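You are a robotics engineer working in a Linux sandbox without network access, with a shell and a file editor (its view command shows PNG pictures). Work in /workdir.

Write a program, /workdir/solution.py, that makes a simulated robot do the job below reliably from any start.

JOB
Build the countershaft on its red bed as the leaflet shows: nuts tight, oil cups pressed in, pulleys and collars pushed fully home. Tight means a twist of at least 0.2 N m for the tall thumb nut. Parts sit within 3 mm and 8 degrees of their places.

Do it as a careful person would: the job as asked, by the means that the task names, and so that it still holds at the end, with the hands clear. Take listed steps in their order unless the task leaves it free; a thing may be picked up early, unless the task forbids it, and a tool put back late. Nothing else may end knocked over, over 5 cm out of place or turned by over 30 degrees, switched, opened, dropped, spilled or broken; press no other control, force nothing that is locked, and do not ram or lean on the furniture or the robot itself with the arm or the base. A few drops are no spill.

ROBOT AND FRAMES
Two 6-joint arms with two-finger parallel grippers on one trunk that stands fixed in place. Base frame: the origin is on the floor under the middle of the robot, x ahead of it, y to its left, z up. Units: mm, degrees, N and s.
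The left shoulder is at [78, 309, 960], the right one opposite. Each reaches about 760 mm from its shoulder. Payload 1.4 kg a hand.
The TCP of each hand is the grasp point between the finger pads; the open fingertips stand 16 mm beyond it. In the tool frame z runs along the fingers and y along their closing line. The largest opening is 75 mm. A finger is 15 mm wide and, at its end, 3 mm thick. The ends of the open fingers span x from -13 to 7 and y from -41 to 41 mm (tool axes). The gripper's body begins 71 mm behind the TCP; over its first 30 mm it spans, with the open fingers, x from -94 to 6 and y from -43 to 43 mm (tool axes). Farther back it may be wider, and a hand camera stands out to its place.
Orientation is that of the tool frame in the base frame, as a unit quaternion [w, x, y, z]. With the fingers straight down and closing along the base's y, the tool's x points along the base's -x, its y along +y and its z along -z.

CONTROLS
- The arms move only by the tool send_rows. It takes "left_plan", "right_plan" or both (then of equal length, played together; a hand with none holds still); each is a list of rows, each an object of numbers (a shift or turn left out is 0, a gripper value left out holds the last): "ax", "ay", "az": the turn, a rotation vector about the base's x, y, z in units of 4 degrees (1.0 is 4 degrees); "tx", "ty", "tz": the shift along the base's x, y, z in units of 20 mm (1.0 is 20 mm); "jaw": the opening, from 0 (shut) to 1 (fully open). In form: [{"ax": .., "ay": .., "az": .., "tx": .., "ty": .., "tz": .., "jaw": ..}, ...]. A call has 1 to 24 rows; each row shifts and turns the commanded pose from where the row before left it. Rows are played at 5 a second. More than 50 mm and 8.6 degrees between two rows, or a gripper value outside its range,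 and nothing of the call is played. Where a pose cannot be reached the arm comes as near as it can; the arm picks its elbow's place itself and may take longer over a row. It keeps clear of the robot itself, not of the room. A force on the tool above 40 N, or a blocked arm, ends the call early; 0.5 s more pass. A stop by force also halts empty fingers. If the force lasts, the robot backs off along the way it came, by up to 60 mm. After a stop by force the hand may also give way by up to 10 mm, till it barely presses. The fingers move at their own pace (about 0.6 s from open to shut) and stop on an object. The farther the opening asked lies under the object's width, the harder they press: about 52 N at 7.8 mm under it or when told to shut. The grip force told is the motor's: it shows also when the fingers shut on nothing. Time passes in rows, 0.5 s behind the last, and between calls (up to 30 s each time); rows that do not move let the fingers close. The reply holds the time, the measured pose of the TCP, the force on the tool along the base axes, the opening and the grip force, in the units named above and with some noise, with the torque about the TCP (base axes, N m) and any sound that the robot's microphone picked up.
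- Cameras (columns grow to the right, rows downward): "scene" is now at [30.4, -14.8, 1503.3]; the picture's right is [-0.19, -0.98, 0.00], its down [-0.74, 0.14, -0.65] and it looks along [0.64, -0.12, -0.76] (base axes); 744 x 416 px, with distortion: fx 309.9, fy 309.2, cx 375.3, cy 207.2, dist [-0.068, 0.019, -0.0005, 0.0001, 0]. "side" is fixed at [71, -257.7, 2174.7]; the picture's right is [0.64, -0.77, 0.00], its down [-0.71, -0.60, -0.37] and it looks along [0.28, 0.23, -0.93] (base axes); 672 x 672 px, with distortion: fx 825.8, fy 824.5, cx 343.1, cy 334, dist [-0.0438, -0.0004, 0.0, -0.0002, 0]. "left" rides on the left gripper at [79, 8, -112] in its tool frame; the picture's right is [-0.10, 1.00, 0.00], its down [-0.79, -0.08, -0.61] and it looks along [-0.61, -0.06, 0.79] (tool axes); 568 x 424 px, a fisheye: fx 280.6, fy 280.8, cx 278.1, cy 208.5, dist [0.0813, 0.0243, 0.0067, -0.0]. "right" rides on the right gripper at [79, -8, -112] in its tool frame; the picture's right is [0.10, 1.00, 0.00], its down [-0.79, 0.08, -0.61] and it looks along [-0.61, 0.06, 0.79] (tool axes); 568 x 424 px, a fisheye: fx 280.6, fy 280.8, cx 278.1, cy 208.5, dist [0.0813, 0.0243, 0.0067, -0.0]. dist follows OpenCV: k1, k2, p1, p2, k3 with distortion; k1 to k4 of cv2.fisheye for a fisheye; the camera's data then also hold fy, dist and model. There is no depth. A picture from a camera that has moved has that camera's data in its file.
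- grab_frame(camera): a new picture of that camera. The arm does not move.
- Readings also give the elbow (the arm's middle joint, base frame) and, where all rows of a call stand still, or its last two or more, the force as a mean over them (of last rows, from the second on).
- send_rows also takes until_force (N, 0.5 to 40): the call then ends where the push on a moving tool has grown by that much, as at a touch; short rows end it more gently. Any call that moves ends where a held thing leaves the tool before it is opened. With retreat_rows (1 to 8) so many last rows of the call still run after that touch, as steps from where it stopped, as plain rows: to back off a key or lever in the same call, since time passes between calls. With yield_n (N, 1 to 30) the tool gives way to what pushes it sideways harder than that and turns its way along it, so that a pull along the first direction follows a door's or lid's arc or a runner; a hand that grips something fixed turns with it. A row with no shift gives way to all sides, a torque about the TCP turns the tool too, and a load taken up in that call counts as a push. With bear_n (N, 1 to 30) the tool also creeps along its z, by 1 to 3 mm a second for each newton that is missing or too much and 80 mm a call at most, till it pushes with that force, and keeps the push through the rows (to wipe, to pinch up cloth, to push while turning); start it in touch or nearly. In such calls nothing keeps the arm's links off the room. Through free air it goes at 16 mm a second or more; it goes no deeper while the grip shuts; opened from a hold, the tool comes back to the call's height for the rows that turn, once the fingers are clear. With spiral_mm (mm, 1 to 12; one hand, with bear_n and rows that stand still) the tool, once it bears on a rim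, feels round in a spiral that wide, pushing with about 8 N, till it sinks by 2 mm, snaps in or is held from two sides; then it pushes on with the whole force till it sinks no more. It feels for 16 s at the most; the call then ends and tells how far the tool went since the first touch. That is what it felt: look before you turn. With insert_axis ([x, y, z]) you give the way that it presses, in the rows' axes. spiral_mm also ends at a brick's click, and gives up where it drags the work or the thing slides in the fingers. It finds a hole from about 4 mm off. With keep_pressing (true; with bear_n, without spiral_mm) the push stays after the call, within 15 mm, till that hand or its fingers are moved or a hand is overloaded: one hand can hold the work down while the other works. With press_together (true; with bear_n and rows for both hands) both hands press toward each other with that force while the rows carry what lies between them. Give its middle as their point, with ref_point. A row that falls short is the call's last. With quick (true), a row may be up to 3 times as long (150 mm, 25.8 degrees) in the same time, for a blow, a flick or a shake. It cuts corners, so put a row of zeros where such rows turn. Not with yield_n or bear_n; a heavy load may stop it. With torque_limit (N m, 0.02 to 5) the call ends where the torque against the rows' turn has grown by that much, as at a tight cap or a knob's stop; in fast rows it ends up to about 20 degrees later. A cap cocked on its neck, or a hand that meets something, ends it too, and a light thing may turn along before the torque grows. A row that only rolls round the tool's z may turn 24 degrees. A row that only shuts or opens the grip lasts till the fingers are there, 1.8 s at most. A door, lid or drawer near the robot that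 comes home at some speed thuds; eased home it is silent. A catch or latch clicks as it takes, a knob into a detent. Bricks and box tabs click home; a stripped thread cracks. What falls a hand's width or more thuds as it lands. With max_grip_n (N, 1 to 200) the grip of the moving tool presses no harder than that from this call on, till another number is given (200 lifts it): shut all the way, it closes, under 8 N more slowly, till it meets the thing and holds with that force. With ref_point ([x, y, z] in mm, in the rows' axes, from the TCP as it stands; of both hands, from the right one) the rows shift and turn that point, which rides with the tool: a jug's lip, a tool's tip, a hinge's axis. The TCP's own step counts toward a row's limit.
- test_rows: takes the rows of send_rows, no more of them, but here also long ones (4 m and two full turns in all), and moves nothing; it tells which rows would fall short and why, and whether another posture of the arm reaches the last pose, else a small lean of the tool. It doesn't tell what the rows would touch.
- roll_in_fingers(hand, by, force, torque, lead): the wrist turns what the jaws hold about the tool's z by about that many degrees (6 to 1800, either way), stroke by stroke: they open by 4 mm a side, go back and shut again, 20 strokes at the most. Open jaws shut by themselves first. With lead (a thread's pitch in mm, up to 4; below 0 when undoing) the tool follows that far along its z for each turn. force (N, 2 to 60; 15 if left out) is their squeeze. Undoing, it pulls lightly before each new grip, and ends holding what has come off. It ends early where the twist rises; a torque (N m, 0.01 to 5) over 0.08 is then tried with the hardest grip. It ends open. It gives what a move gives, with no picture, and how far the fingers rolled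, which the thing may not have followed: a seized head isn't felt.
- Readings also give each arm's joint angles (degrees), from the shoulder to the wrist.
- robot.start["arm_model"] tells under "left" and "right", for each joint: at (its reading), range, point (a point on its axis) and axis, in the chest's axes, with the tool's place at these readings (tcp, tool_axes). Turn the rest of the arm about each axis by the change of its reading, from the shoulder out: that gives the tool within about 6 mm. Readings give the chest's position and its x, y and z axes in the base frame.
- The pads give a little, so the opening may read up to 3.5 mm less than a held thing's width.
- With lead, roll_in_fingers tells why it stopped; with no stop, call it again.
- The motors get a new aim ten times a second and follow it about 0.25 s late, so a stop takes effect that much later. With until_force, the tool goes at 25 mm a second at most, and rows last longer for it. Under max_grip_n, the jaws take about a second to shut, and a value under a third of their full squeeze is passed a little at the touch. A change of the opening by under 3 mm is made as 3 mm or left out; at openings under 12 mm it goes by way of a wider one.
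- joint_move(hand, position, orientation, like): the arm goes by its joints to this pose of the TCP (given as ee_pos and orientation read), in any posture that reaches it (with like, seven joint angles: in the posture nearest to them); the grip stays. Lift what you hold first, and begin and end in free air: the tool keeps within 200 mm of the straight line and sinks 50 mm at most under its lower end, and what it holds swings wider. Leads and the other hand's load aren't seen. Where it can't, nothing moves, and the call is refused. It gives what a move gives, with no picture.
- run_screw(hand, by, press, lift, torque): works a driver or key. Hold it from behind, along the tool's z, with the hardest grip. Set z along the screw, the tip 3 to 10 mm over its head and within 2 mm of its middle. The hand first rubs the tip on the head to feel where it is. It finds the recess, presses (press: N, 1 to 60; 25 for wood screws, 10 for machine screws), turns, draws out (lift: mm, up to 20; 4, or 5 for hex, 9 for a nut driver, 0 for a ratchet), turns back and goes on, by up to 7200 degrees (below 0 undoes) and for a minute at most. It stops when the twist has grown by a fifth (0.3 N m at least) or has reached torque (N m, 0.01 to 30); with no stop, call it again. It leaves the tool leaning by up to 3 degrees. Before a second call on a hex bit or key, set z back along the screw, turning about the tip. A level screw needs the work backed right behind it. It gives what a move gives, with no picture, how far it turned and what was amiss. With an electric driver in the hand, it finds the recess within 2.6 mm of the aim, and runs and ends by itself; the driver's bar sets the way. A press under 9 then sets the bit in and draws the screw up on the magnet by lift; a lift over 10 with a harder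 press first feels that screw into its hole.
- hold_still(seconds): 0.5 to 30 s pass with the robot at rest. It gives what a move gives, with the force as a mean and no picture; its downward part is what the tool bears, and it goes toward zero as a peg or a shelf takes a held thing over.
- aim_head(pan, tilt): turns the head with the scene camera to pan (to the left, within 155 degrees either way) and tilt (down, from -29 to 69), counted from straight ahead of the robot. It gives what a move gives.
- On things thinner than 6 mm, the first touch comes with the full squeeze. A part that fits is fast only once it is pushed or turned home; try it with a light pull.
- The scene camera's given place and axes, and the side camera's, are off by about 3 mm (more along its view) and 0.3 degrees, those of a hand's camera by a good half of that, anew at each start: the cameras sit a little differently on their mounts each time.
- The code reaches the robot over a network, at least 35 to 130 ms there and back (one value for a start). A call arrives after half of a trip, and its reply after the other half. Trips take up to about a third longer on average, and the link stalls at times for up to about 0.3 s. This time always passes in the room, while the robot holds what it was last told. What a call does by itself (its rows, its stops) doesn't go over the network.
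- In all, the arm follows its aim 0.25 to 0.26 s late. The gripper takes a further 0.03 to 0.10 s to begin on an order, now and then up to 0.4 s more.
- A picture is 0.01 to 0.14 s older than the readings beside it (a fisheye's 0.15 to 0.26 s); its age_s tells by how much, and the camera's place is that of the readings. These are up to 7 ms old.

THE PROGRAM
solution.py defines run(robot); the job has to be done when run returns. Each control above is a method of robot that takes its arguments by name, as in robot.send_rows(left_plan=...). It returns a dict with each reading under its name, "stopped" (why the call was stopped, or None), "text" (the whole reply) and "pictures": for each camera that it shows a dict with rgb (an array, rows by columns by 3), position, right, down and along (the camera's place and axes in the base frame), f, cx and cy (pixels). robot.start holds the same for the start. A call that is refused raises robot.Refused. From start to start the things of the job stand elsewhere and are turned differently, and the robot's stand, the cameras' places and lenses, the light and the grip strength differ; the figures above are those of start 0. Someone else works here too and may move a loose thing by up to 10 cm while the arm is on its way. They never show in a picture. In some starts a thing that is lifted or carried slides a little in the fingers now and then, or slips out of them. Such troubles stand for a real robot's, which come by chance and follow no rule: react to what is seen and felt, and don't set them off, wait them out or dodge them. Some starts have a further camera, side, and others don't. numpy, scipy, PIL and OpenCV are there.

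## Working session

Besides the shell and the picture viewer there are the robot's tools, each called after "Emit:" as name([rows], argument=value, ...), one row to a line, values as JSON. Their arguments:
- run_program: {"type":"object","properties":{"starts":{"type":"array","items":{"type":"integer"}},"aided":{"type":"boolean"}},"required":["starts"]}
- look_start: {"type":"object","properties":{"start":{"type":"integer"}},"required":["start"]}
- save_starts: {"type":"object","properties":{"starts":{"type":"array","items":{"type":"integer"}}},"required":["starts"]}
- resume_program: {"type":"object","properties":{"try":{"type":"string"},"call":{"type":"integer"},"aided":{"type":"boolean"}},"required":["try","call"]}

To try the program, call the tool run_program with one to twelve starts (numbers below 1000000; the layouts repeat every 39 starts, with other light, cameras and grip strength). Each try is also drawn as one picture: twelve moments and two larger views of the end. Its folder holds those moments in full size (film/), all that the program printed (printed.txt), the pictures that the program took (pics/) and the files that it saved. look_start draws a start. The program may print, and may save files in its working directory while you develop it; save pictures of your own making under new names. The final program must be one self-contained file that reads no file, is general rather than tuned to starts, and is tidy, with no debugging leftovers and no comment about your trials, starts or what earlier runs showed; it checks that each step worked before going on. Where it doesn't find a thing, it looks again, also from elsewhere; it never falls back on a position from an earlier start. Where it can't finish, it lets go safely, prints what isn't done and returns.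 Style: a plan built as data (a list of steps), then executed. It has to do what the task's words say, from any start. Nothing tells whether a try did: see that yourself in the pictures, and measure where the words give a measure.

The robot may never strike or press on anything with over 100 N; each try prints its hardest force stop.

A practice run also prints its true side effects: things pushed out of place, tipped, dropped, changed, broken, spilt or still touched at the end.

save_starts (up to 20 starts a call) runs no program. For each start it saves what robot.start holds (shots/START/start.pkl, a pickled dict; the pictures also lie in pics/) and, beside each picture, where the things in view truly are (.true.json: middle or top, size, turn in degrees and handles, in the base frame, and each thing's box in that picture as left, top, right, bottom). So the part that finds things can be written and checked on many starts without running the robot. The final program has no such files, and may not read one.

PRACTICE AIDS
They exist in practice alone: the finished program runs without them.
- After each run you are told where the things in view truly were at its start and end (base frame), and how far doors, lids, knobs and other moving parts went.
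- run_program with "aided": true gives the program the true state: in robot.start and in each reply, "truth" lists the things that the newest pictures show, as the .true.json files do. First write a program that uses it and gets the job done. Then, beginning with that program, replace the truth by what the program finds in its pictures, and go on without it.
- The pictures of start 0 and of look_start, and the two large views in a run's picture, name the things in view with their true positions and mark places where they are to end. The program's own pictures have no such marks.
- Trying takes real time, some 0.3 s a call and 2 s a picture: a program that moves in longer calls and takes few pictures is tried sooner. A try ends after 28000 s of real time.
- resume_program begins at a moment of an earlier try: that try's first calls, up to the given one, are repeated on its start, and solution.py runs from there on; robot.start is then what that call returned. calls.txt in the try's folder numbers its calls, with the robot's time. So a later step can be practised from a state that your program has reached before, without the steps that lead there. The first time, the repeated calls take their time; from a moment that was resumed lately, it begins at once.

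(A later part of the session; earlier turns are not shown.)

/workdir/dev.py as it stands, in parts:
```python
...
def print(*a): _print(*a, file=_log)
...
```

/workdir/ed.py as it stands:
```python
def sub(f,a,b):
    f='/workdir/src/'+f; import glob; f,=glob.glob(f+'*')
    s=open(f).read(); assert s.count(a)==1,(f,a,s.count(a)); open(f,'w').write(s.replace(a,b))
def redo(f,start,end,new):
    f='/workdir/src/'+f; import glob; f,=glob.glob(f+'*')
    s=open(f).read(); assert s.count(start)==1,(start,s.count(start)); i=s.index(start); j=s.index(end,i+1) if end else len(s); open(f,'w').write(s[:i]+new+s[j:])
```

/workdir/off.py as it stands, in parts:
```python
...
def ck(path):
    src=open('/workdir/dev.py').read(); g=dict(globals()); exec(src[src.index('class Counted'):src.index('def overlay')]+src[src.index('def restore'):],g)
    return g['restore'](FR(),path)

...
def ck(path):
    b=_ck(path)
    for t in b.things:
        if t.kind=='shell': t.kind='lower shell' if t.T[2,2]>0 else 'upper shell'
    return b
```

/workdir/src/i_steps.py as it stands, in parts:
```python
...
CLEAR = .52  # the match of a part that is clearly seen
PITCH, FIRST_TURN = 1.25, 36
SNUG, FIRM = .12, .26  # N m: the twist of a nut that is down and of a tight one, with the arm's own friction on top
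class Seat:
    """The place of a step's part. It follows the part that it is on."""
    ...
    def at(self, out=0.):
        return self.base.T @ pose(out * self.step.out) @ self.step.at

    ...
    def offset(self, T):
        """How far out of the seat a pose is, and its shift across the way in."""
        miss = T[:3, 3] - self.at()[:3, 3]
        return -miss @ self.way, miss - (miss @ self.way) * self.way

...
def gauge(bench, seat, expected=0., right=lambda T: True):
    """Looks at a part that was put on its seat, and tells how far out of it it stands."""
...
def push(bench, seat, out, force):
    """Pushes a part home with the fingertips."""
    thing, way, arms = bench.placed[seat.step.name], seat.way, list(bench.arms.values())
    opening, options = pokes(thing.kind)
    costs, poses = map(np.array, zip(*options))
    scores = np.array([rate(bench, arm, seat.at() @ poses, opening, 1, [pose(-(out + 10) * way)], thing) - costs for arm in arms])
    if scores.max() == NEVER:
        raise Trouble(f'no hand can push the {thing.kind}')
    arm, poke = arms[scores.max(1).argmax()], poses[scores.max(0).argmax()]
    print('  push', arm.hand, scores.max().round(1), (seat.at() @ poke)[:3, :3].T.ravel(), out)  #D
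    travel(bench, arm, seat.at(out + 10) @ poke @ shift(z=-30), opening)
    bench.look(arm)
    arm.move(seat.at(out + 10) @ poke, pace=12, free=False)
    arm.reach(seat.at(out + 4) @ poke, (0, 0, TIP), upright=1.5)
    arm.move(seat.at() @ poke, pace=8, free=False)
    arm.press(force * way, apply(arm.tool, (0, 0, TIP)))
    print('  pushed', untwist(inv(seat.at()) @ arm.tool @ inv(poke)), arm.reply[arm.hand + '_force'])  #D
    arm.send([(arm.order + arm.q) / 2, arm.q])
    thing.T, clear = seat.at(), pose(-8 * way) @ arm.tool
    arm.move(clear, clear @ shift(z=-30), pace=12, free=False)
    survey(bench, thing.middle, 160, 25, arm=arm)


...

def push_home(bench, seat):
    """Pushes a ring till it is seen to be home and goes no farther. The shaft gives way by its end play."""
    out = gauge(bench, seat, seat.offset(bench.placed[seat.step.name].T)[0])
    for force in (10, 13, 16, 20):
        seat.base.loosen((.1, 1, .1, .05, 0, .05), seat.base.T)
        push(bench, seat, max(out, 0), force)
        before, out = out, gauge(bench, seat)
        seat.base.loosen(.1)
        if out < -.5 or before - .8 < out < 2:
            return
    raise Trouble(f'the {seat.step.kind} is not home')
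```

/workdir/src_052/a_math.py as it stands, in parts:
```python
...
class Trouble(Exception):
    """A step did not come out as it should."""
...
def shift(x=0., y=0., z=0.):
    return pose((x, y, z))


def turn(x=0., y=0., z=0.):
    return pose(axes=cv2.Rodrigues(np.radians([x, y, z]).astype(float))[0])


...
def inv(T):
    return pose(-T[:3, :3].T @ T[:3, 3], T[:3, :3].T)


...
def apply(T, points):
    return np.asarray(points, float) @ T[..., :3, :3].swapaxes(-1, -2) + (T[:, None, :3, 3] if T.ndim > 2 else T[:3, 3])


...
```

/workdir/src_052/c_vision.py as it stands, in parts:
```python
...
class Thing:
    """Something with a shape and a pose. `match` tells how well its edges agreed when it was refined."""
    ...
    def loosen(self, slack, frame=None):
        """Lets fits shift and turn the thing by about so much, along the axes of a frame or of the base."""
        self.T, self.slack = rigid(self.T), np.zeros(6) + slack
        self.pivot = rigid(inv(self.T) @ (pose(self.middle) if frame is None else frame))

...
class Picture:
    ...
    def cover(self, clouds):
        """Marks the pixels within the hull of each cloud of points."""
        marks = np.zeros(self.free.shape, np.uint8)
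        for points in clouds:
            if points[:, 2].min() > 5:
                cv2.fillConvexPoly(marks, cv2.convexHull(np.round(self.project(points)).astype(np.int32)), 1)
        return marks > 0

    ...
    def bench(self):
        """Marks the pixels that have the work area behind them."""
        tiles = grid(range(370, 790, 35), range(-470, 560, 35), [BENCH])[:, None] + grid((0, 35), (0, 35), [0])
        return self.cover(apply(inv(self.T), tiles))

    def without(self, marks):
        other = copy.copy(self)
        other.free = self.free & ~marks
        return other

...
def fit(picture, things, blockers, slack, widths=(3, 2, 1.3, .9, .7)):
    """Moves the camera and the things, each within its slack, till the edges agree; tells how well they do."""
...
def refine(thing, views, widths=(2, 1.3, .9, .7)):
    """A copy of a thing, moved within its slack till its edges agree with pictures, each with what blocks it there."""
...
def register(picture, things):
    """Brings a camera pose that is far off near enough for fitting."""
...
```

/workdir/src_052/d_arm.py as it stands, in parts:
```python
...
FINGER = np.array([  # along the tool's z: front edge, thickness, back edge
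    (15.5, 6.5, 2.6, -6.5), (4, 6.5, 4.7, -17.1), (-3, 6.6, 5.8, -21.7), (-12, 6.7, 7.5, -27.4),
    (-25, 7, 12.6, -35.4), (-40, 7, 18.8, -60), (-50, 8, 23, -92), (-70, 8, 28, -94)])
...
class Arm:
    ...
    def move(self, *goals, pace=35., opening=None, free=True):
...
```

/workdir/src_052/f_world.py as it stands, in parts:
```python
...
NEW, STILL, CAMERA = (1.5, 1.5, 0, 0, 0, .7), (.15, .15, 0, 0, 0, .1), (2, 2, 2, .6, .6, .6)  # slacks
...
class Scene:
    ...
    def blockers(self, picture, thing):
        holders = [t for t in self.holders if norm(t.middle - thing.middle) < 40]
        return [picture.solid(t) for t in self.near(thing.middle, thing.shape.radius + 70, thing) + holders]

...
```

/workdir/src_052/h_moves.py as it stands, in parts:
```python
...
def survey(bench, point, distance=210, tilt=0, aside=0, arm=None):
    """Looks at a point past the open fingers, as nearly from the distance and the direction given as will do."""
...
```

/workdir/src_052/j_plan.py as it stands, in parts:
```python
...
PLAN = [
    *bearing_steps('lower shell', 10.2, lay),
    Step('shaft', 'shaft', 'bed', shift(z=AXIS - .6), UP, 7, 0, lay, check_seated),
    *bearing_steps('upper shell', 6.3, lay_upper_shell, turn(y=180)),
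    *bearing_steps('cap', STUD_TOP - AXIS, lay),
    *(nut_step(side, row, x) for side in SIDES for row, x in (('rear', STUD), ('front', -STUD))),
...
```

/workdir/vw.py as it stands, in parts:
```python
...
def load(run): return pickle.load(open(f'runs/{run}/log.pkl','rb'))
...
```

View /workdir/v/m.jpg

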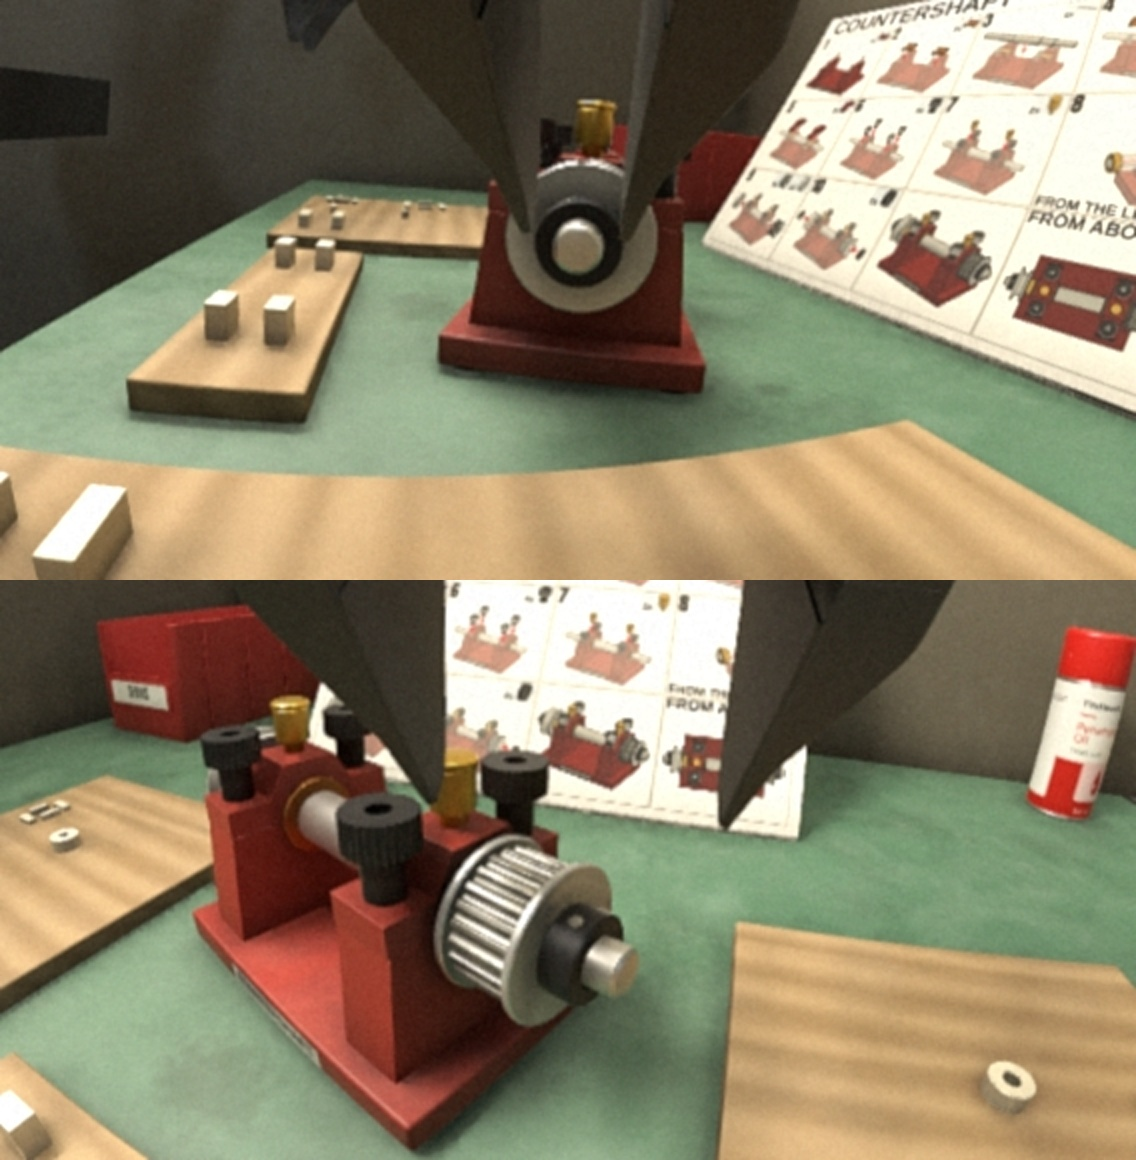

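```bash
cd /workdir && cat lib.py | head -20; cat > t70.py <<'E'
from off import *
import glob
def shot(n):
    d=json.load(open(f'runs/053_start100/pics/{n}_right.json')); d['rgb']=cv2.imread(f'runs/053_start100/pics/{n}_right.png')[...,::-1]; return d
# how the shaft's estimate stood to the bed at the end of the logged runs
for r in sorted(glob.glob('runs/05[02]_start*')):
    f=sorted(glob.glob(r+'/s1[3-8].ck'))
    out=[]
    for x in f:
        b=ck(x); out.append(round((inv(b.placed['bed'].T)@b.placed['shaft'].T)[1,3],1))
    if f: print(r[5:], out, {k:round((inv(b.placed['bed'].T)@t.T)[1,3],1) for k,t in b.placed.items() if k.split()[-1] in('spacer','pulley','collar')}.values())
E
python3 t70.py 2>&1 | sed 's/np.float64//g'; grep -n "def fit" -A48 src/c_vision.py; grep -n "class Thing" -A42 src/*.py | cut -d- -f3-
```

```text
import glob,pickle,json,sys
exec(''.join(open(f).read() for f in sorted(glob.glob('/workdir/src/[a-x]_*.py'))))
from mont import mont
np.set_printoptions(precision=2,suppress=True,linewidth=200)
def start(s): return pickle.load(open(f'/workdir/shots/{s}/start.pkl','rb'))
def toolpose(rd,h):
    o=rd[h+'_orientation']; return pose(rd[h+'_ee_pos'],Rotation.from_quat(list(o[1:])+[o[0]]).as_matrix())
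def lk(run,n):
    d=pickle.load(open(f'/workdir/runs/{run}/l{n}.pkl','rb')); d['shot']['rgb']=cv2.imdecode(d['shot']['rgb'],1); return d
050_start27 [(-0.4), (-0.8), (0.9), (-0.4), (-0.8)] dict_values([(78.1), (92.9), (-87.9), (108.3), (-108.9)])
050_start28 [(-0.4), (-0.5), (-0.3), (-0.1), (-0.1)] dict_values([(78.5), (93.2), (-87.6), (108.4), (-108.5)])
050_start29 [(-0.2), (-0.9), (-0.5), (-0.3), (-0.8)] dict_values([(78.1), (93.2), (-88.0), (108.4), (-108.9)])
050_start32 [(0.5), (-0.3), (-0.0), (-0.4), (-1.3)] dict_values([(77.5), (92.2), (-88.4), (108.0), (-109.2)])
050_start34 [(-0.6), (-0.7), (-0.8), (0.5), (-0.9)] dict_values([(77.7), (92.7), (-88.1), (108.5), (-108.9)])
050_start35 [(-1.1), (-0.6), (-1.1), (-0.6), (-1.6)] dict_values([(77.5), (92.6), (-87.7), (108.3), (-108.6)])
050_start36 [(0.3), (-0.3), (-0.6), (-0.4), (-1.2)] dict_values([(77.8), (92.6), (-88.1), (108.5), (-109.1)])
052_start38 [(-0.4), (-0.8), (-0.0), (-1.1), (-0.5)] dict_values([(77.6), (92.8), (-88.0), (108.4), (-108.7)])
052_start39 [(0.5), (-1.0), (-1.1), (-0.7), (-0.3)] dict_values([(77.8), (92.8), (-87.9), (107.9), (-108.8)])
052_start41 [(-1.5), (-2.0), (0.8), (-1.0), (-1.7)] dict_values([(76.4), (90.9), (-86.3), (106.5), (-108.5)])
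052_start44 [(-1.0), (-1.5), (-0.1), (-1.4), (-1.4)] dict_values([(76.6), (91.7), (-88.8), (107.6), (-109.8)])
052_start46 [(-0.9), (-1.3), (-0.6), (-0.2), (0.1)] dict_values([(77.7), (92.3), (-88.3), (108.1), (-108.7)])
052_start50 [(-0.2), (0.2), (0.1), (0.4), (-0.8)] dict_values([(77.7), (92.8), (-88.2), (108.5), (-108.9)])
052_start53 [(-1.0), (-0.9), (-0.3), (0.2), (-0.8)] dict_values([(77.5), (92.5), (-88.2), (108.2), (-108.9)])
052_start61 [(-0.9), (-1.1), (-0.5), (-0.3), (-0.5)] dict_values([(77.2), (92.1), (-88.2), (107.8), (-109.3)])
201:def fit(picture, things, blockers, slack, widths=(3, 2, 1.3, .9, .7)):
202-    """Moves the camera and the things, each within its slack, till the edges agree; tells how well they do."""
203-    stiffness = 1 / np.maximum(np.concatenate([slack] + [t.slack for t in things]), 1e-3) ** 2
204-    drift = np.zeros(len(stiffness))
205-    for stage, width in enumerate(widths):
206-        solids = [picture.solid(t) for t in things]
207-        if stage % 2 == 0:
208-            drawn = solids
209-            outlines = [picture.outline(*s, [*solids[:k], *solids[k + 1:], *blockers]) for k, s in enumerate(solids)]
210-            owner = np.repeat(np.arange(len(things)), [len(o[0]) for o in outlines])
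211-            if not len(owner):
212-                return 0.
213-        points = np.vstack([apply(M @ inv(N), o[0]) for (_, M), (_, N), o in zip(solids, drawn, outlines)])
214-        pixels, normals, rate = picture.across(points, np.vstack([o[1] for o in outlines]))
215-        rate, rates = normals[:, None] @ rate, np.zeros((len(owner), len(things) + 1, 6))
216-        rates[:, 0] = -leverage(points, rate, np.eye(4))[:, 0]
217-        for k, thing in enumerate(things):
218-            rates[owner == k, k + 1] = leverage(points[owner == k], rate[owner == k], solids[k][1] @ thing.pivot)[:, 0]
219-        steps = picture.steps(pixels, normals, 2.5 * width, np.concatenate([o[2] for o in outlines]))
220-        change, match = snap(rates.reshape(len(owner), -1), *steps, width, stiffness, drift)
221-        drift += change
222-        picture.T = picture.T @ twist(change[:6])
223-        for k, thing in enumerate(things):
224-            thing.T = thing.after(change[6 * k + 6:6 * k + 12]).T
225-    return match.sum() / (len(match) + 5)
226-
227-
228-def refine(thing, views, widths=(2, 1.3, .9, .7)):
229-    """A copy of a thing, moved within its slack till its edges agree with pictures, each with what blocks it there."""
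230-    thing, drift = copy.copy(thing), np.zeros(6)
231-    for width in widths:
232-        samples = []
233-        for picture, blockers in views:
234-            shape, M = picture.solid(thing)
235-            points, tangents, matt = picture.outline(shape, M, blockers)
236-            if len(points):
237-                pixels, normals, rate = picture.across(points, tangents)
238-                samples.append((leverage(points, normals[:, None] @ rate, M @ thing.pivot)[:, 0],
239-                                *picture.steps(pixels, normals, 2.5 * width, matt)))
240-        if not samples:
241-            thing.match = 0.
242-            break
243-        change, match = snap(*map(np.concatenate, zip(*samples)), width, 1 / np.maximum(thing.slack, 1e-3) ** 2, drift)
244-        thing, drift = thing.after(change), drift + change
245-        thing.match = match.sum() / (len(match) + 5)
246-    return thing
247-
248-
249-def seek(picture, guesses, changes, blockers, count=3, blur=1.3):
src/c_vision.py:16:class Thing:
    """Something with a shape and a pose. `match` tells how well its edges agreed when it was refined."""

    def __init__(self, kind, T, slack=0, holder=None):
        self.kind, self.shape, self.T, self.holder = kind, SHAPES[kind], T, holder
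        self.match = 0.
        self.loosen(slack)

    def loosen(self, slack, frame=None):
        """Lets fits shift and turn the thing by about so much, along the axes of a frame or of the base."""
        self.T, self.slack = rigid(self.T), np.zeros(6) + slack
        self.pivot = rigid(inv(self.T) @ (pose(self.middle) if frame is None else frame))

    def after(self, change):
        """A copy that is shifted and turned along those axes."""
        other = copy.copy(self)
        other.T = self.T @ self.pivot @ twist(change) @ inv(self.pivot)
        return other

    @property
    def middle(self):
        return apply(self.T, self.shape.centre)


class Picture:
    GAMMA = 2.2

    def __init__(self, shot, rows=None):
        self.rgb = shot['rgb'][:rows].astype(np.float32)
        self.T = rigid(pose(shot['position'], np.c_[shot['right'], shot['down'], shot['along']]))
        self.focal = np.array([shot['f'], shot.get('fy', shot['f'])])
        self.middle = np.array([shot['cx'], shot['cy']])
        self.dist = np.r_[shot.get('dist', []), np.zeros(5)][:5]
        self.fisheye = shot.get('model') == 'fisheye'
        self.light = cv2.GaussianBlur(128 * (self.rgb / 128) ** self.GAMMA, (0, 0), .6)
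        self.free = np.zeros(self.rgb.shape[:2], bool)
        self.free[4:-4, 4:-4] = True
        self.maps, self.match = {}, 0.

    def project(self, points):
        k = self.dist
        if self.fisheye:
            r = norm(points[:, :2]) + 1e-9
```

```bash
cd /workdir && cat > t70.py <<'E'
from off import *
def view(n,opening):
    d=json.load(open(f'runs/053_start100/pics/{n}_right.json')); d['rgb']=cv2.imread(f'runs/053_start100/pics/{n}_right.png')[...,::-1]
    p=Picture(d,281); p.free[277:]=False; mount=ck('runs/052_start61/s17.ck').arms['right'].mount
    z, front, thickness, back = FINGER.T
    sections = [np.array([np.c_[x, side * (opening / 2 + t), z] for x in (front, back) for t in (0 * z, thickness)]) for side in (-1, 1)]
    fingers = p.cover([apply(inv(mount), s[:, k:k + 2].reshape(-1, 3)) for s in sections for k in range(len(z) - 1)])
    return p.without(ndimage.maximum_filter(fingers, 7))
b=ck('runs/052_start61/s17.ck'); bed=b.placed['bed']
B=shift(634,41,0)@turn(z=-19); B[2,3]=bed.T[2,3]; bed.T=B; bed.loosen(STILL)
for s in PLAN:
    t=b.placed[s.name]; t.T=Seat(b,s).at(); t.loosen(.1)
b.things=list(b.placed.values())
p=view(1728,75); register(p,[copy.copy(t) for t in b.things])
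for i in range(3): print(fit(p,[copy.copy(t) for t in b.things],[],CAMERA))
sh=b.placed['shaft']; T0=sh.T
for y0 in (-2,-1,0,1,2,3):
    sh.T=T0@shift(y=y0); sh.loosen((.1,1,.1,.05,0,.05),sh.T); cs=[copy.copy(t) for t in b.things]; q=copy.copy(p); ys=[]
    for i in range(5):
        m=fit(q,cs,[],CAMERA); ys.append((inv(cs[0].T)@cs[b.things.index(sh)].T)[1,3])
    print(y0,round(m,2),np.array(ys),np.array([(inv(cs[0].T)@t.T)[1,3] for t in cs[-5:]]))
sh.T=T0; seat=Seat(b,PLAN[-1]); thing=b.placed['right collar']; bl=b.blockers(p,thing)
for out in (0,1,2,3,4,5,6,8,10):
    g=Thing('collar',seat.at(out)); g.loosen((.4,.8,.6,1,2,1),g.T); r=refine(g,[(p,bl)]); print(out,round(r.match,2),round(seat.offset(r.T)[0],1))
E
python3 t70.py
```

```text
0.6625198642645106
0.6621742702677315
0.663519939303101
-2 0.69 [-1.27 -1.25 -1.25 -1.24 -1.26] [  78.3    93.33  -88.35  109.3  -109.14]
-1 0.69 [-1.26 -1.23 -1.24 -1.25 -1.25] [  78.3    93.33  -88.35  109.3  -109.14]
0 0.69 [-1.19 -1.25 -1.24 -1.26 -1.25] [  78.29   93.31  -88.37  109.29 -109.15]
1 0.69 [-1.2  -1.23 -1.25 -1.24 -1.25] [  78.29   93.31  -88.36  109.29 -109.15]
2 0.68 [3.65 4.75 5.   4.79 4.93] [  78.31   93.33  -88.34  109.31 -109.14]
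3 0.69 [4.18 4.5  4.85 4.8  4.93] [  78.32   93.34  -88.33  109.32 -109.12]
0 0.63 -0.6
1 0.62 -0.5
2 0.59 -0.4
3 0.34 3.1
4 0.34 4.1
5 0.28 5.9
6 0.3 6.4
8 0.35 8.7
10 0.34 9.0
```

```bash
cd /workdir && cp -r src src_053 && python3 - <<'E'
from ed import *
sub('i', """    arm.move(clear, clear @ shift(z=-30), pace=12, free=False)
    survey(bench, thing.middle, 160, 25, arm=arm)
""", """    arm.move(clear, clear @ shift(z=-30), pace=12, free=False)
""")
redo('i', 'def push_home(bench, seat):', None, '''def follow_shaft(bench, point):
    """Sees where the shaft stands within its end play."""
    shaft = bench.placed['shaft']
    shaft.loosen((.1, 1, .1, .05, 0, .05), shaft.T)
    survey(bench, point, 160, 25, arm=bench.busy)
    along = (inv(bench.placed['bed'].T) @ shaft.T)[1, 3]
    shaft.T = shaft.T @ shift(y=np.clip(along, -END_PLAY, END_PLAY) - along)
    shaft.loosen(.1)


def push_home(bench, seat):
    """Pushes a ring till it is seen to be home and goes no farther."""
    ring = bench.placed[seat.step.name]
    out = gauge(bench, seat, seat.offset(ring.T)[0])
    for force in (10, 13, 16, 20):
        push(bench, seat, max(out, 0), force)
        follow_shaft(bench, ring.middle)
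        before, out = out, gauge(bench, seat)
        if out < -.5 or before - .8 < out < 2:
            return
    raise Trouble(f'the {ring.kind} is not home')
''')
sub('i', "PITCH, FIRST_TURN = 1.25, 36", "PITCH, FIRST_TURN, END_PLAY = 1.25, 36, 1.2")
E
tail -28 src/i_steps.py; ./mk.sh x8.py
```

```text
        bench.unseat(arm.held)
        arm.move(seat.at(seat.step.rim + 12) @ inv(arm.grip), pace=8, free=False)
        raise Trouble(f'the {arm.held.kind} sticks on the end of the shaft')
    let_go(bench, arm, 7)
    withdraw(arm)


def follow_shaft(bench, point):
    """Sees where the shaft stands within its end play."""
    shaft = bench.placed['shaft']
    shaft.loosen((.1, 1, .1, .05, 0, .05), shaft.T)
    survey(bench, point, 160, 25, arm=bench.busy)
    along = (inv(bench.placed['bed'].T) @ shaft.T)[1, 3]
    shaft.T = shaft.T @ shift(y=np.clip(along, -END_PLAY, END_PLAY) - along)
    shaft.loosen(.1)


def push_home(bench, seat):
    """Pushes a ring till it is seen to be home and goes no farther."""
    ring = bench.placed[seat.step.name]
    out = gauge(bench, seat, seat.offset(ring.T)[0])
    for force in (10, 13, 16, 20):
        push(bench, seat, max(out, 0), force)
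        follow_shaft(bench, ring.middle)
        before, out = out, gauge(bench, seat)
        if out < -.5 or before - .8 < out < 2:
            return
    raise Trouble(f'the {ring.kind} is not home')
```

Emit:
run_program(starts=[100,124,127,130,133,136,140,143], aided=true)

```text
start 100: the program ran to its end; ended at 2506 s after 1294 calls; force stops 0; side effects: none; picture: runs/054_start100/film.png
truly, at the start (base frame, mm): countershaft bed middle [634.0, 41.0, 786.0], turned -109.0 degrees; bearing shell middle [469.0, 208.0, 765.0], turned -89.0 degrees; bearing shell middle [534.0, 209.0, 761.0], turned -89.0 degrees; bearing cap middle [619.0, 211.0, 765.0], turned -89.0 degrees; bearing shell middle [469.0, -151.0, 765.0], turned -90.0 degrees; bearing shell middle [534.0, -151.0, 761.0], turned -90.0 degrees; bearing cap middle [619.0, -151.0, 765.0], turned -90.0 degrees; stepped countershaft middle [480.0, 30.0, 774.0], turned -90.0 degrees; brass spacer ring middle [466.0, 344.0, 765.0], turned -89.0 degrees; vee pulley middle [552.0, 346.0, 781.0], turned -89.0 degrees; black stop collar middle [637.0, 347.0, 767.0], turned -89.0 degrees; flanged belt pulley middle [504.0, -287.0, 779.0], turned -90.0 degrees; black stop collar middle [605.0, -287.0, 767.0], turned -90.0 degrees; tall thumb nut middle [468.0, 276.0, 766.0], turned -89.0 degrees; tall thumb nut middle [533.0, 277.0, 766.0], turned -89.0 degrees; oil cup middle [618.0, 279.0, 769.0], turned -89.0 degrees
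truly, at the end (base frame, mm): countershaft bed middle [634.0, 41.0, 786.0], turned -109.0 degrees; bearing shell middle [653.0, 93.0, 797.0], turned -109.0 degrees; bearing shell middle [650.0, 94.0, 814.0], turned -109.0 degrees; bearing cap middle [651.0, 93.0, 819.0], turned -109.0 degrees; bearing shell middle [617.0, -11.0, 797.0], turned -109.0 degrees; bearing shell middle [615.0, -10.0, 814.0], turned -109.0 degrees; bearing cap middle [616.0, -11.0, 819.0], turned -109.0 degrees; stepped countershaft middle [634.0, 42.0, 805.0], turned -109.0 degrees; brass spacer ring middle [659.0, 116.0, 805.0], turned -109.0 degrees; vee pulley middle [665.0, 130.0, 805.0], turned -109.0 degrees; black stop collar middle [670.0, 145.0, 805.0], turned -109.0 degrees; flanged belt pulley middle [606.0, -42.0, 805.0], turned -109.0 degrees; black stop collar middle [599.0, -62.0, 805.0], turned -109.0 degrees; tall thumb nut middle [623.0, 102.0, 832.0], turned -110.0 degrees; tall thumb nut middle [680.0, 83.0, 832.0], turned -108.0 degrees; oil cup middle [651.0, 93.0, 841.0], turned -93.0 degrees
TROUBLE left collar c 1175 look 186 the collar does not go in
end: real 4291 cpu 186 calls 1294 pics 214 MB 479

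start 124: the program ran to its end; ended at 2442 s after 1243 calls; force stops 0; side effects: none; picture: runs/054_start124/film.png
truly, at the start (base frame, mm): countershaft bed middle [629.0, 14.0, 786.0], turned -110.0 degrees; bearing shell middle [465.0, 212.0, 765.0], turned -90.0 degrees; bearing shell middle [530.0, 212.0, 761.0], turned -90.0 degrees; bearing cap middle [615.0, 212.0, 765.0], turned -90.0 degrees; bearing shell middle [465.0, -152.0, 765.0], turned -90.0 degrees; bearing shell middle [530.0, -152.0, 761.0], turned -90.0 degrees; bearing cap middle [615.0, -152.0, 765.0], turned -90.0 degrees; stepped countershaft middle [490.0, 26.0, 774.0], turned -84.0 degrees; brass spacer ring middle [465.0, 348.0, 765.0], turned -90.0 degrees; vee pulley middle [551.0, 348.0, 781.0], turned -90.0 degrees; black stop collar middle [636.0, 348.0, 767.0], turned -90.0 degrees; flanged belt pulley middle [499.0, -288.0, 779.0], turned -90.0 degrees; black stop collar middle [600.0, -288.0, 767.0], turned -90.0 degrees; tall thumb nut middle [465.0, 280.0, 766.0], turned -90.0 degrees; tall thumb nut middle [530.0, 280.0, 766.0], turned -90.0 degrees; oil cup middle [615.0, 280.0, 769.0], turned -90.0 degrees
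truly, at the end (base frame, mm): countershaft bed middle [629.0, 14.0, 786.0], turned -110.0 degrees; bearing shell middle [649.0, 65.0, 797.0], turned -110.0 degrees; bearing shell middle [647.0, 66.0, 814.0], turned -110.0 degrees; bearing cap middle [648.0, 66.0, 819.0], turned -110.0 degrees; bearing shell middle [612.0, -38.0, 797.0], turned -110.0 degrees; bearing shell middle [609.0, -37.0, 814.0], turned -110.0 degrees; bearing cap middle [611.0, -38.0, 819.0], turned -110.0 degrees; stepped countershaft middle [629.0, 14.0, 805.0], turned -110.0 degrees; brass spacer ring middle [656.0, 88.0, 805.0], turned -110.0 degrees; vee pulley middle [662.0, 102.0, 805.0], turned -110.0 degrees; black stop collar middle [667.0, 117.0, 805.0], turned -110.0 degrees; flanged belt pulley middle [600.0, -68.0, 805.0], turned -110.0 degrees; black stop collar middle [592.0, -88.0, 805.0], turned -110.0 degrees; tall thumb nut middle [620.0, 76.0, 832.0], turned -114.0 degrees; tall thumb nut middle [677.0, 55.0, 832.0], turned -109.0 degrees; oil cup middle [648.0, 66.0, 841.0], turned -89.0 degrees
TROUBLE right upper shell c 168 look 45 stopped in row 6 (right hand): the held thing left the tool; the commanded pose is now the
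TROUBLE left cap c 218 look 59 stopped in row 5 (left hand): the held thing left the tool; the commanded pose is now the 
end: real 4004 cpu 162 calls 1243 pics 207 MB 472

start 127: the program ran to its end; ended at 2473 s after 1294 calls; force stops 0; side effects: none; picture: runs/054_start127/film.png
truly, at the start (base frame, mm): countershaft bed middle [631.0, 16.0, 786.0], turned -90.0 degrees; bearing shell middle [465.0, 212.0, 765.0], turned -90.0 degrees; bearing shell middle [530.0, 212.0, 761.0], turned -90.0 degrees; bearing cap middle [615.0, 212.0, 765.0], turned -90.0 degrees; bearing shell middle [465.0, -152.0, 765.0], turned -90.0 degrees; bearing shell middle [530.0, -152.0, 761.0], turned -90.0 degrees; bearing cap middle [615.0, -152.0, 765.0], turned -90.0 degrees; stepped countershaft middle [494.0, 35.0, 774.0], turned -96.0 degrees; brass spacer ring middle [465.0, 348.0, 765.0], turned -90.0 degrees; vee pulley middle [551.0, 348.0, 781.0], turned -90.0 degrees; black stop collar middle [636.0, 348.0, 767.0], turned -90.0 degrees; flanged belt pulley middle [499.0, -288.0, 779.0], turned -90.0 degrees; black stop collar middle [600.0, -288.0, 767.0], turned -90.0 degrees; tall thumb nut middle [465.0, 280.0, 766.0], turned -90.0 degrees; tall thumb nut middle [530.0, 280.0, 766.0], turned -90.0 degrees; oil cup middle [615.0, 280.0, 769.0], turned -90.0 degrees
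truly, at the end (base frame, mm): countershaft bed middle [631.0, 16.0, 786.0], turned -90.0 degrees; bearing shell middle [630.0, 71.0, 797.0], turned -90.0 degrees; bearing shell middle [632.0, -38.0, 814.0], turned 90.0 degrees; bearing cap middle [630.0, 71.0, 819.0], turned -90.0 degrees; bearing shell middle [630.0, -38.0, 797.0], turned -90.0 degrees; bearing shell middle [632.0, 71.0, 814.0], turned -90.0 degrees; bearing cap middle [631.0, -38.0, 819.0], turned -90.0 degrees; stepped countershaft middle [631.0, 16.0, 805.0], turned -90.0 degrees; brass spacer ring middle [631.0, 95.0, 805.0], turned -90.0 degrees; vee pulley middle [631.0, 110.0, 805.0], turned -90.0 degrees; black stop collar middle [631.0, 126.0, 805.0], turned -90.0 degrees; flanged belt pulley middle [631.0, -71.0, 805.0], turned -90.0 degrees; black stop collar middle [631.0, -92.0, 805.0], turned -90.0 degrees; tall thumb nut middle [601.0, 71.0, 832.0], turned -108.0 degrees; tall thumb nut middle [661.0, 71.0, 832.0], turned -107.0 degrees; oil cup middle [630.0, 71.0, 841.0], turned -90.0 degrees
TROUBLE left upper shell c 134 look 37 stopped in row 5 (left hand): the held thing left the tool; the commanded pose is now the 
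TROUBLE left upper shell c 154 look 43 stopped in row 5 (left hand): the held thing left the tool; the commanded pose is now the 
TROUBLE left upper shell c 165 look 46 the upper shell is no longer where it was
TROUBLE left upper shell c 199 look 53 the upper shell has shifted too far in the fingers
end: real 4031 cpu 212 calls 1294 pics 222 MB 509

start 130: the program ran to its end; ended at 2152 s after 1131 calls; force stops 0; side effects: none; picture: runs/054_start130/film.png
truly, at the start (base frame, mm): countershaft bed middle [596.0, 41.0, 786.0], turned -91.0 degrees; bearing shell middle [465.0, 212.0, 765.0], turned -90.0 degrees; bearing shell middle [530.0, 212.0, 761.0], turned -90.0 degrees; bearing cap middle [615.0, 212.0, 765.0], turned -90.0 degrees; bearing shell middle [465.0, -152.0, 765.0], turned -90.0 degrees; bearing shell middle [530.0, -152.0, 761.0], turned -90.0 degrees; bearing cap middle [615.0, -152.0, 765.0], turned -90.0 degrees; stepped countershaft middle [476.0, 28.0, 774.0], turned -89.0 degrees; brass spacer ring middle [465.0, 348.0, 765.0], turned -90.0 degrees; vee pulley middle [551.0, 348.0, 781.0], turned -90.0 degrees; black stop collar middle [636.0, 348.0, 767.0], turned -90.0 degrees; flanged belt pulley middle [499.0, -288.0, 779.0], turned -90.0 degrees; black stop collar middle [600.0, -288.0, 767.0], turned -90.0 degrees; tall thumb nut middle [465.0, 280.0, 766.0], turned -90.0 degrees; tall thumb nut middle [530.0, 280.0, 766.0], turned -90.0 degrees; oil cup middle [615.0, 280.0, 769.0], turned -90.0 degrees
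truly, at the end (base frame, mm): countershaft bed middle [596.0, 41.0, 786.0], turned -91.0 degrees; bearing shell middle [598.0, 96.0, 797.0], turned -91.0 degrees; bearing shell middle [595.0, 96.0, 814.0], turned -91.0 degrees; bearing cap middle [596.0, 96.0, 819.0], turned -91.0 degrees; bearing shell middle [596.0, -13.0, 797.0], turned -91.0 degrees; bearing shell middle [593.0, -13.0, 814.0], turned -91.0 degrees; bearing cap middle [595.0, -13.0, 819.0], turned -91.0 degrees; stepped countershaft middle [595.0, 41.0, 805.0], turned -91.0 degrees; brass spacer ring middle [597.0, 119.0, 805.0], turned -91.0 degrees; vee pulley middle [597.0, 134.0, 805.0], turned -91.0 degrees; black stop collar middle [597.0, 150.0, 805.0], turned -91.0 degrees; flanged belt pulley middle [594.0, -46.0, 805.0], turned -91.0 degrees; black stop collar middle [593.0, -67.0, 805.0], turned -91.0 degrees; tall thumb nut middle [627.0, 96.0, 832.0], turned -108.0 degrees; tall thumb nut middle [567.0, 97.0, 832.0], turned -110.0 degrees; oil cup middle [596.0, 96.0, 841.0], turned -85.0 degrees
end: real 3586 cpu 149 calls 1131 pics 198 MB 471

start 133: the program ran to its end; ended at 2882 s after 1543 calls; force stops 0; side effects: none; picture: runs/054_start133/film.png
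truly, at the start (base frame, mm): countershaft bed middle [621.0, 56.0, 786.0], turned -74.0 degrees; bearing shell middle [465.0, 212.0, 765.0], turned -90.0 degrees; bearing shell middle [530.0, 212.0, 761.0], turned -90.0 degrees; bearing cap middle [615.0, 212.0, 765.0], turned -90.0 degrees; bearing shell middle [465.0, -152.0, 765.0], turned -90.0 degrees; bearing shell middle [530.0, -152.0, 761.0], turned -90.0 degrees; bearing cap middle [615.0, -152.0, 765.0], turned -90.0 degrees; stepped countershaft middle [480.0, 30.0, 774.0], turned -90.0 degrees; brass spacer ring middle [465.0, 348.0, 765.0], turned -90.0 degrees; vee pulley middle [551.0, 348.0, 781.0], turned -90.0 degrees; black stop collar middle [636.0, 348.0, 767.0], turned -90.0 degrees; flanged belt pulley middle [499.0, -288.0, 779.0], turned -90.0 degrees; black stop collar middle [600.0, -288.0, 767.0], turned -90.0 degrees; tall thumb nut middle [465.0, 280.0, 766.0], turned -90.0 degrees; tall thumb nut middle [530.0, 280.0, 766.0], turned -90.0 degrees; oil cup middle [615.0, 280.0, 769.0], turned -90.0 degrees
truly, at the end (base frame, mm): countershaft bed middle [621.0, 56.0, 786.0], turned -74.0 degrees; bearing shell middle [637.0, 3.0, 797.0], turned -74.0 degrees; bearing shell middle [605.0, 108.0, 814.0], turned -74.0 degrees; bearing cap middle [606.0, 108.0, 819.0], turned -73.0 degrees; bearing shell middle [607.0, 109.0, 797.0], turned -74.0 degrees; bearing shell middle [635.0, 3.0, 814.0], turned -74.0 degrees; bearing cap middle [636.0, 3.0, 819.0], turned -74.0 degrees; stepped countershaft middle [621.0, 55.0, 805.0], turned -74.0 degrees; brass spacer ring middle [599.0, 131.0, 805.0], turned -74.0 degrees; vee pulley middle [595.0, 146.0, 805.0], turned -74.0 degrees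; black stop collar middle [591.0, 161.0, 805.0], turned -74.0 degrees; flanged belt pulley middle [645.0, -28.0, 805.0], turned -74.0 degrees; black stop collar middle [650.0, -48.0, 805.0], turned -74.0 degrees; tall thumb nut middle [635.0, 117.0, 832.0], turned -107.0 degrees; tall thumb nut middle [577.0, 100.0, 832.0], turned -105.0 degrees; oil cup middle [606.0, 108.0, 841.0], turned -96.0 degrees
TROUBLE left lower shell c 42 look 16 stopped in row 6 (left hand): the held thing left the tool; the commanded pose is now the 
TROUBLE right lower shell c 122 look 28 the fingers missed the lower shell
TROUBLE right lower shell c 174 look 37 the bench does not look as it did
TROUBLE right lower shell c 183 look 38 the bench does not look as it did
TROUBLE right lower shell c 192 look 39 the bench does not look as it did
TROUBLE right lower shell c 201 look 40 the bench does not look as it did
TROUBLE right lower shell c 210 look 41 the bench does not look as it did
TROUBLE right lower shell c 221 look 42 the lower shell is no longer where it was
end: real 4296 cpu 251 calls 1543 pics 224 MB 520

start 136: the program ran to its end; ended at 2215 s after 1160 calls; force stops 0; side effects: none; picture: runs/054_start136/film.png
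truly, at the start (base frame, mm): countershaft bed middle [634.0, 50.0, 786.0], turned -97.0 degrees; bearing shell middle [465.0, 212.0, 765.0], turned -90.0 degrees; bearing shell middle [530.0, 212.0, 761.0], turned -90.0 degrees; bearing cap middle [615.0, 212.0, 765.0], turned -90.0 degrees; bearing shell middle [465.0, -152.0, 765.0], turned -90.0 degrees; bearing shell middle [530.0, -152.0, 761.0], turned -90.0 degrees; bearing cap middle [615.0, -152.0, 765.0], turned -90.0 degrees; stepped countershaft middle [477.0, 28.0, 774.0], turned -93.0 degrees; brass spacer ring middle [465.0, 348.0, 765.0], turned -90.0 degrees; vee pulley middle [551.0, 348.0, 781.0], turned -90.0 degrees; black stop collar middle [636.0, 348.0, 767.0], turned -90.0 degrees; flanged belt pulley middle [499.0, -288.0, 779.0], turned -90.0 degrees; black stop collar middle [600.0, -288.0, 767.0], turned -90.0 degrees; tall thumb nut middle [465.0, 280.0, 766.0], turned -90.0 degrees; tall thumb nut middle [530.0, 280.0, 766.0], turned -90.0 degrees; oil cup middle [615.0, 280.0, 769.0], turned -90.0 degrees
truly, at the end (base frame, mm): countershaft bed middle [634.0, 50.0, 786.0], turned -97.0 degrees; bearing shell middle [641.0, 104.0, 797.0], turned -97.0 degrees; bearing shell middle [639.0, 104.0, 814.0], turned -96.0 degrees; bearing cap middle [641.0, 104.0, 819.0], turned -96.0 degrees; bearing shell middle [626.0, -4.0, 797.0], turned -97.0 degrees; bearing shell middle [629.0, -5.0, 814.0], turned -97.0 degrees; bearing cap middle [628.0, -4.0, 819.0], turned -97.0 degrees; stepped countershaft middle [634.0, 50.0, 805.0], turned -97.0 degrees; brass spacer ring middle [643.0, 128.0, 805.0], turned -97.0 degrees; vee pulley middle [644.0, 142.0, 805.0], turned -97.0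 degrees; black stop collar middle [647.0, 158.0, 805.0], turned -97.0 degrees; flanged belt pulley middle [624.0, -37.0, 805.0], turned -97.0 degrees; black stop collar middle [622.0, -58.0, 805.0], turned -97.0 degrees; tall thumb nut middle [670.0, 101.0, 832.0], turned -116.0 degrees; tall thumb nut middle [610.0, 108.0, 832.0], turned -117.0 degrees; oil cup middle [641.0, 104.0, 841.0], turned -87.0 degrees
end: real 3635 cpu 162 calls 1160 pics 190 MB 463

start 140: the program ran to its end; ended at 2395 s after 1212 calls; force stops 0; side effects: none; picture: runs/054_start140/film.png
truly, at the start (base frame, mm): countershaft bed middle [609.0, 7.0, 786.0], turned -83.0 degrees; bearing shell middle [465.0, 212.0, 765.0], turned -90.0 degrees; bearing shell middle [530.0, 212.0, 761.0], turned -90.0 degrees; bearing cap middle [615.0, 212.0, 765.0], turned -90.0 degrees; bearing shell middle [468.0, -152.0, 765.0], turned -91.0 degrees; bearing shell middle [533.0, -153.0, 761.0], turned -91.0 degrees; bearing cap middle [618.0, -154.0, 765.0], turned -91.0 degrees; stepped countershaft middle [495.0, 34.0, 774.0], turned -89.0 degrees; brass spacer ring middle [465.0, 348.0, 765.0], turned -90.0 degrees; vee pulley middle [551.0, 348.0, 781.0], turned -90.0 degrees; black stop collar middle [636.0, 348.0, 767.0], turned -90.0 degrees; flanged belt pulley middle [500.0, -288.0, 779.0], turned -91.0 degrees; black stop collar middle [601.0, -290.0, 767.0], turned -91.0 degrees; tall thumb nut middle [465.0, 280.0, 766.0], turned -90.0 degrees; tall thumb nut middle [530.0, 280.0, 766.0], turned -90.0 degrees; oil cup middle [615.0, 280.0, 769.0], turned -90.0 degrees
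truly, at the end (base frame, mm): countershaft bed middle [609.0, 7.0, 786.0], turned -83.0 degrees; bearing shell middle [603.0, 62.0, 797.0], turned -83.0 degrees; bearing shell middle [600.0, 61.0, 814.0], turned -83.0 degrees; bearing cap middle [602.0, 62.0, 819.0], turned -82.0 degrees; bearing shell middle [617.0, -47.0, 797.0], turned -83.0 degrees; bearing shell middle [614.0, -47.0, 814.0], turned -83.0 degrees; bearing cap middle [616.0, -47.0, 819.0], turned -83.0 degrees; stepped countershaft middle [609.0, 7.0, 805.0], turned -83.0 degrees; brass spacer ring middle [599.0, 85.0, 805.0], turned -83.0 degrees; vee pulley middle [597.0, 100.0, 805.0], turned -83.0 degrees; black stop collar middle [595.0, 116.0, 805.0], turned -83.0 degrees; flanged belt pulley middle [620.0, -79.0, 805.0], turned -83.0 degrees; black stop collar middle [623.0, -100.0, 805.0], turned -83.0 degrees; tall thumb nut middle [572.0, 58.0, 832.0], turned -99.0 degrees; tall thumb nut middle [632.0, 66.0, 832.0], turned -102.0 degrees; oil cup middle [602.0, 62.0, 841.0], turned -88.0 degrees
end: real 3938 cpu 153 calls 1212 pics 202 MB 462

start 143: the program ran to its end; ended at 2348 s after 1210 calls; force stops 0; side effects: none; picture: runs/054_start143/film.png
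truly, at the start (base frame, mm): countershaft bed middle [606.0, 48.0, 786.0], turned -82.0 degrees; bearing shell middle [463.0, 216.0, 765.0], turned -92.0 degrees; bearing shell middle [528.0, 214.0, 761.0], turned -92.0 degrees; bearing cap middle [613.0, 211.0, 765.0], turned -92.0 degrees; bearing shell middle [472.0, -153.0, 765.0], turned -90.0 degrees; bearing shell middle [537.0, -153.0, 761.0], turned -90.0 degrees; bearing cap middle [622.0, -154.0, 765.0], turned -90.0 degrees; stepped countershaft middle [463.0, 31.0, 774.0], turned -89.0 degrees; brass spacer ring middle [468.0, 352.0, 765.0], turned -92.0 degrees; vee pulley middle [554.0, 349.0, 781.0], turned -92.0 degrees; black stop collar middle [638.0, 346.0, 767.0], turned -92.0 degrees; flanged belt pulley middle [506.0, -289.0, 779.0], turned -90.0 degrees; black stop collar middle [607.0, -289.0, 767.0], turned -90.0 degrees; tall thumb nut middle [466.0, 284.0, 766.0], turned -92.0 degrees; tall thumb nut middle [531.0, 282.0, 766.0], turned -92.0 degrees; oil cup middle [616.0, 278.0, 769.0], turned -92.0 degrees
truly, at the end (base frame, mm): countershaft bed middle [606.0, 48.0, 786.0], turned -82.0 degrees; bearing shell middle [600.0, 102.0, 797.0], turned -82.0 degrees; bearing shell middle [598.0, 102.0, 814.0], turned -82.0 degrees; bearing cap middle [599.0, 103.0, 819.0], turned -82.0 degrees; bearing shell middle [615.0, -6.0, 797.0], turned -82.0 degrees; bearing shell middle [612.0, -6.0, 814.0], turned -82.0 degrees; bearing cap middle [613.0, -6.0, 819.0], turned -83.0 degrees; stepped countershaft middle [606.0, 48.0, 805.0], turned -82.0 degrees; brass spacer ring middle [596.0, 126.0, 805.0], turned -82.0 degrees; vee pulley middle [594.0, 142.0, 805.0], turned -82.0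 degrees; black stop collar middle [592.0, 158.0, 805.0], turned -82.0 degrees; flanged belt pulley middle [618.0, -38.0, 805.0], turned -82.0 degrees; black stop collar middle [621.0, -59.0, 805.0], turned -82.0 degrees; tall thumb nut middle [629.0, 107.0, 832.0], turned -119.0 degrees; tall thumb nut middle [569.0, 99.0, 832.0], turned -122.0 degrees; oil cup middle [599.0, 103.0, 841.0], turned -93.0 degrees
TROUBLE left upper shell c 167 look 43 the upper shell is not seated
TROUBLE right cap c 270 look 69 stopped in row 6 (right hand): the held thing left the tool; the commanded pose is now the
end: real 3908 cpu 167 calls 1210 pics 208 MB 469
```

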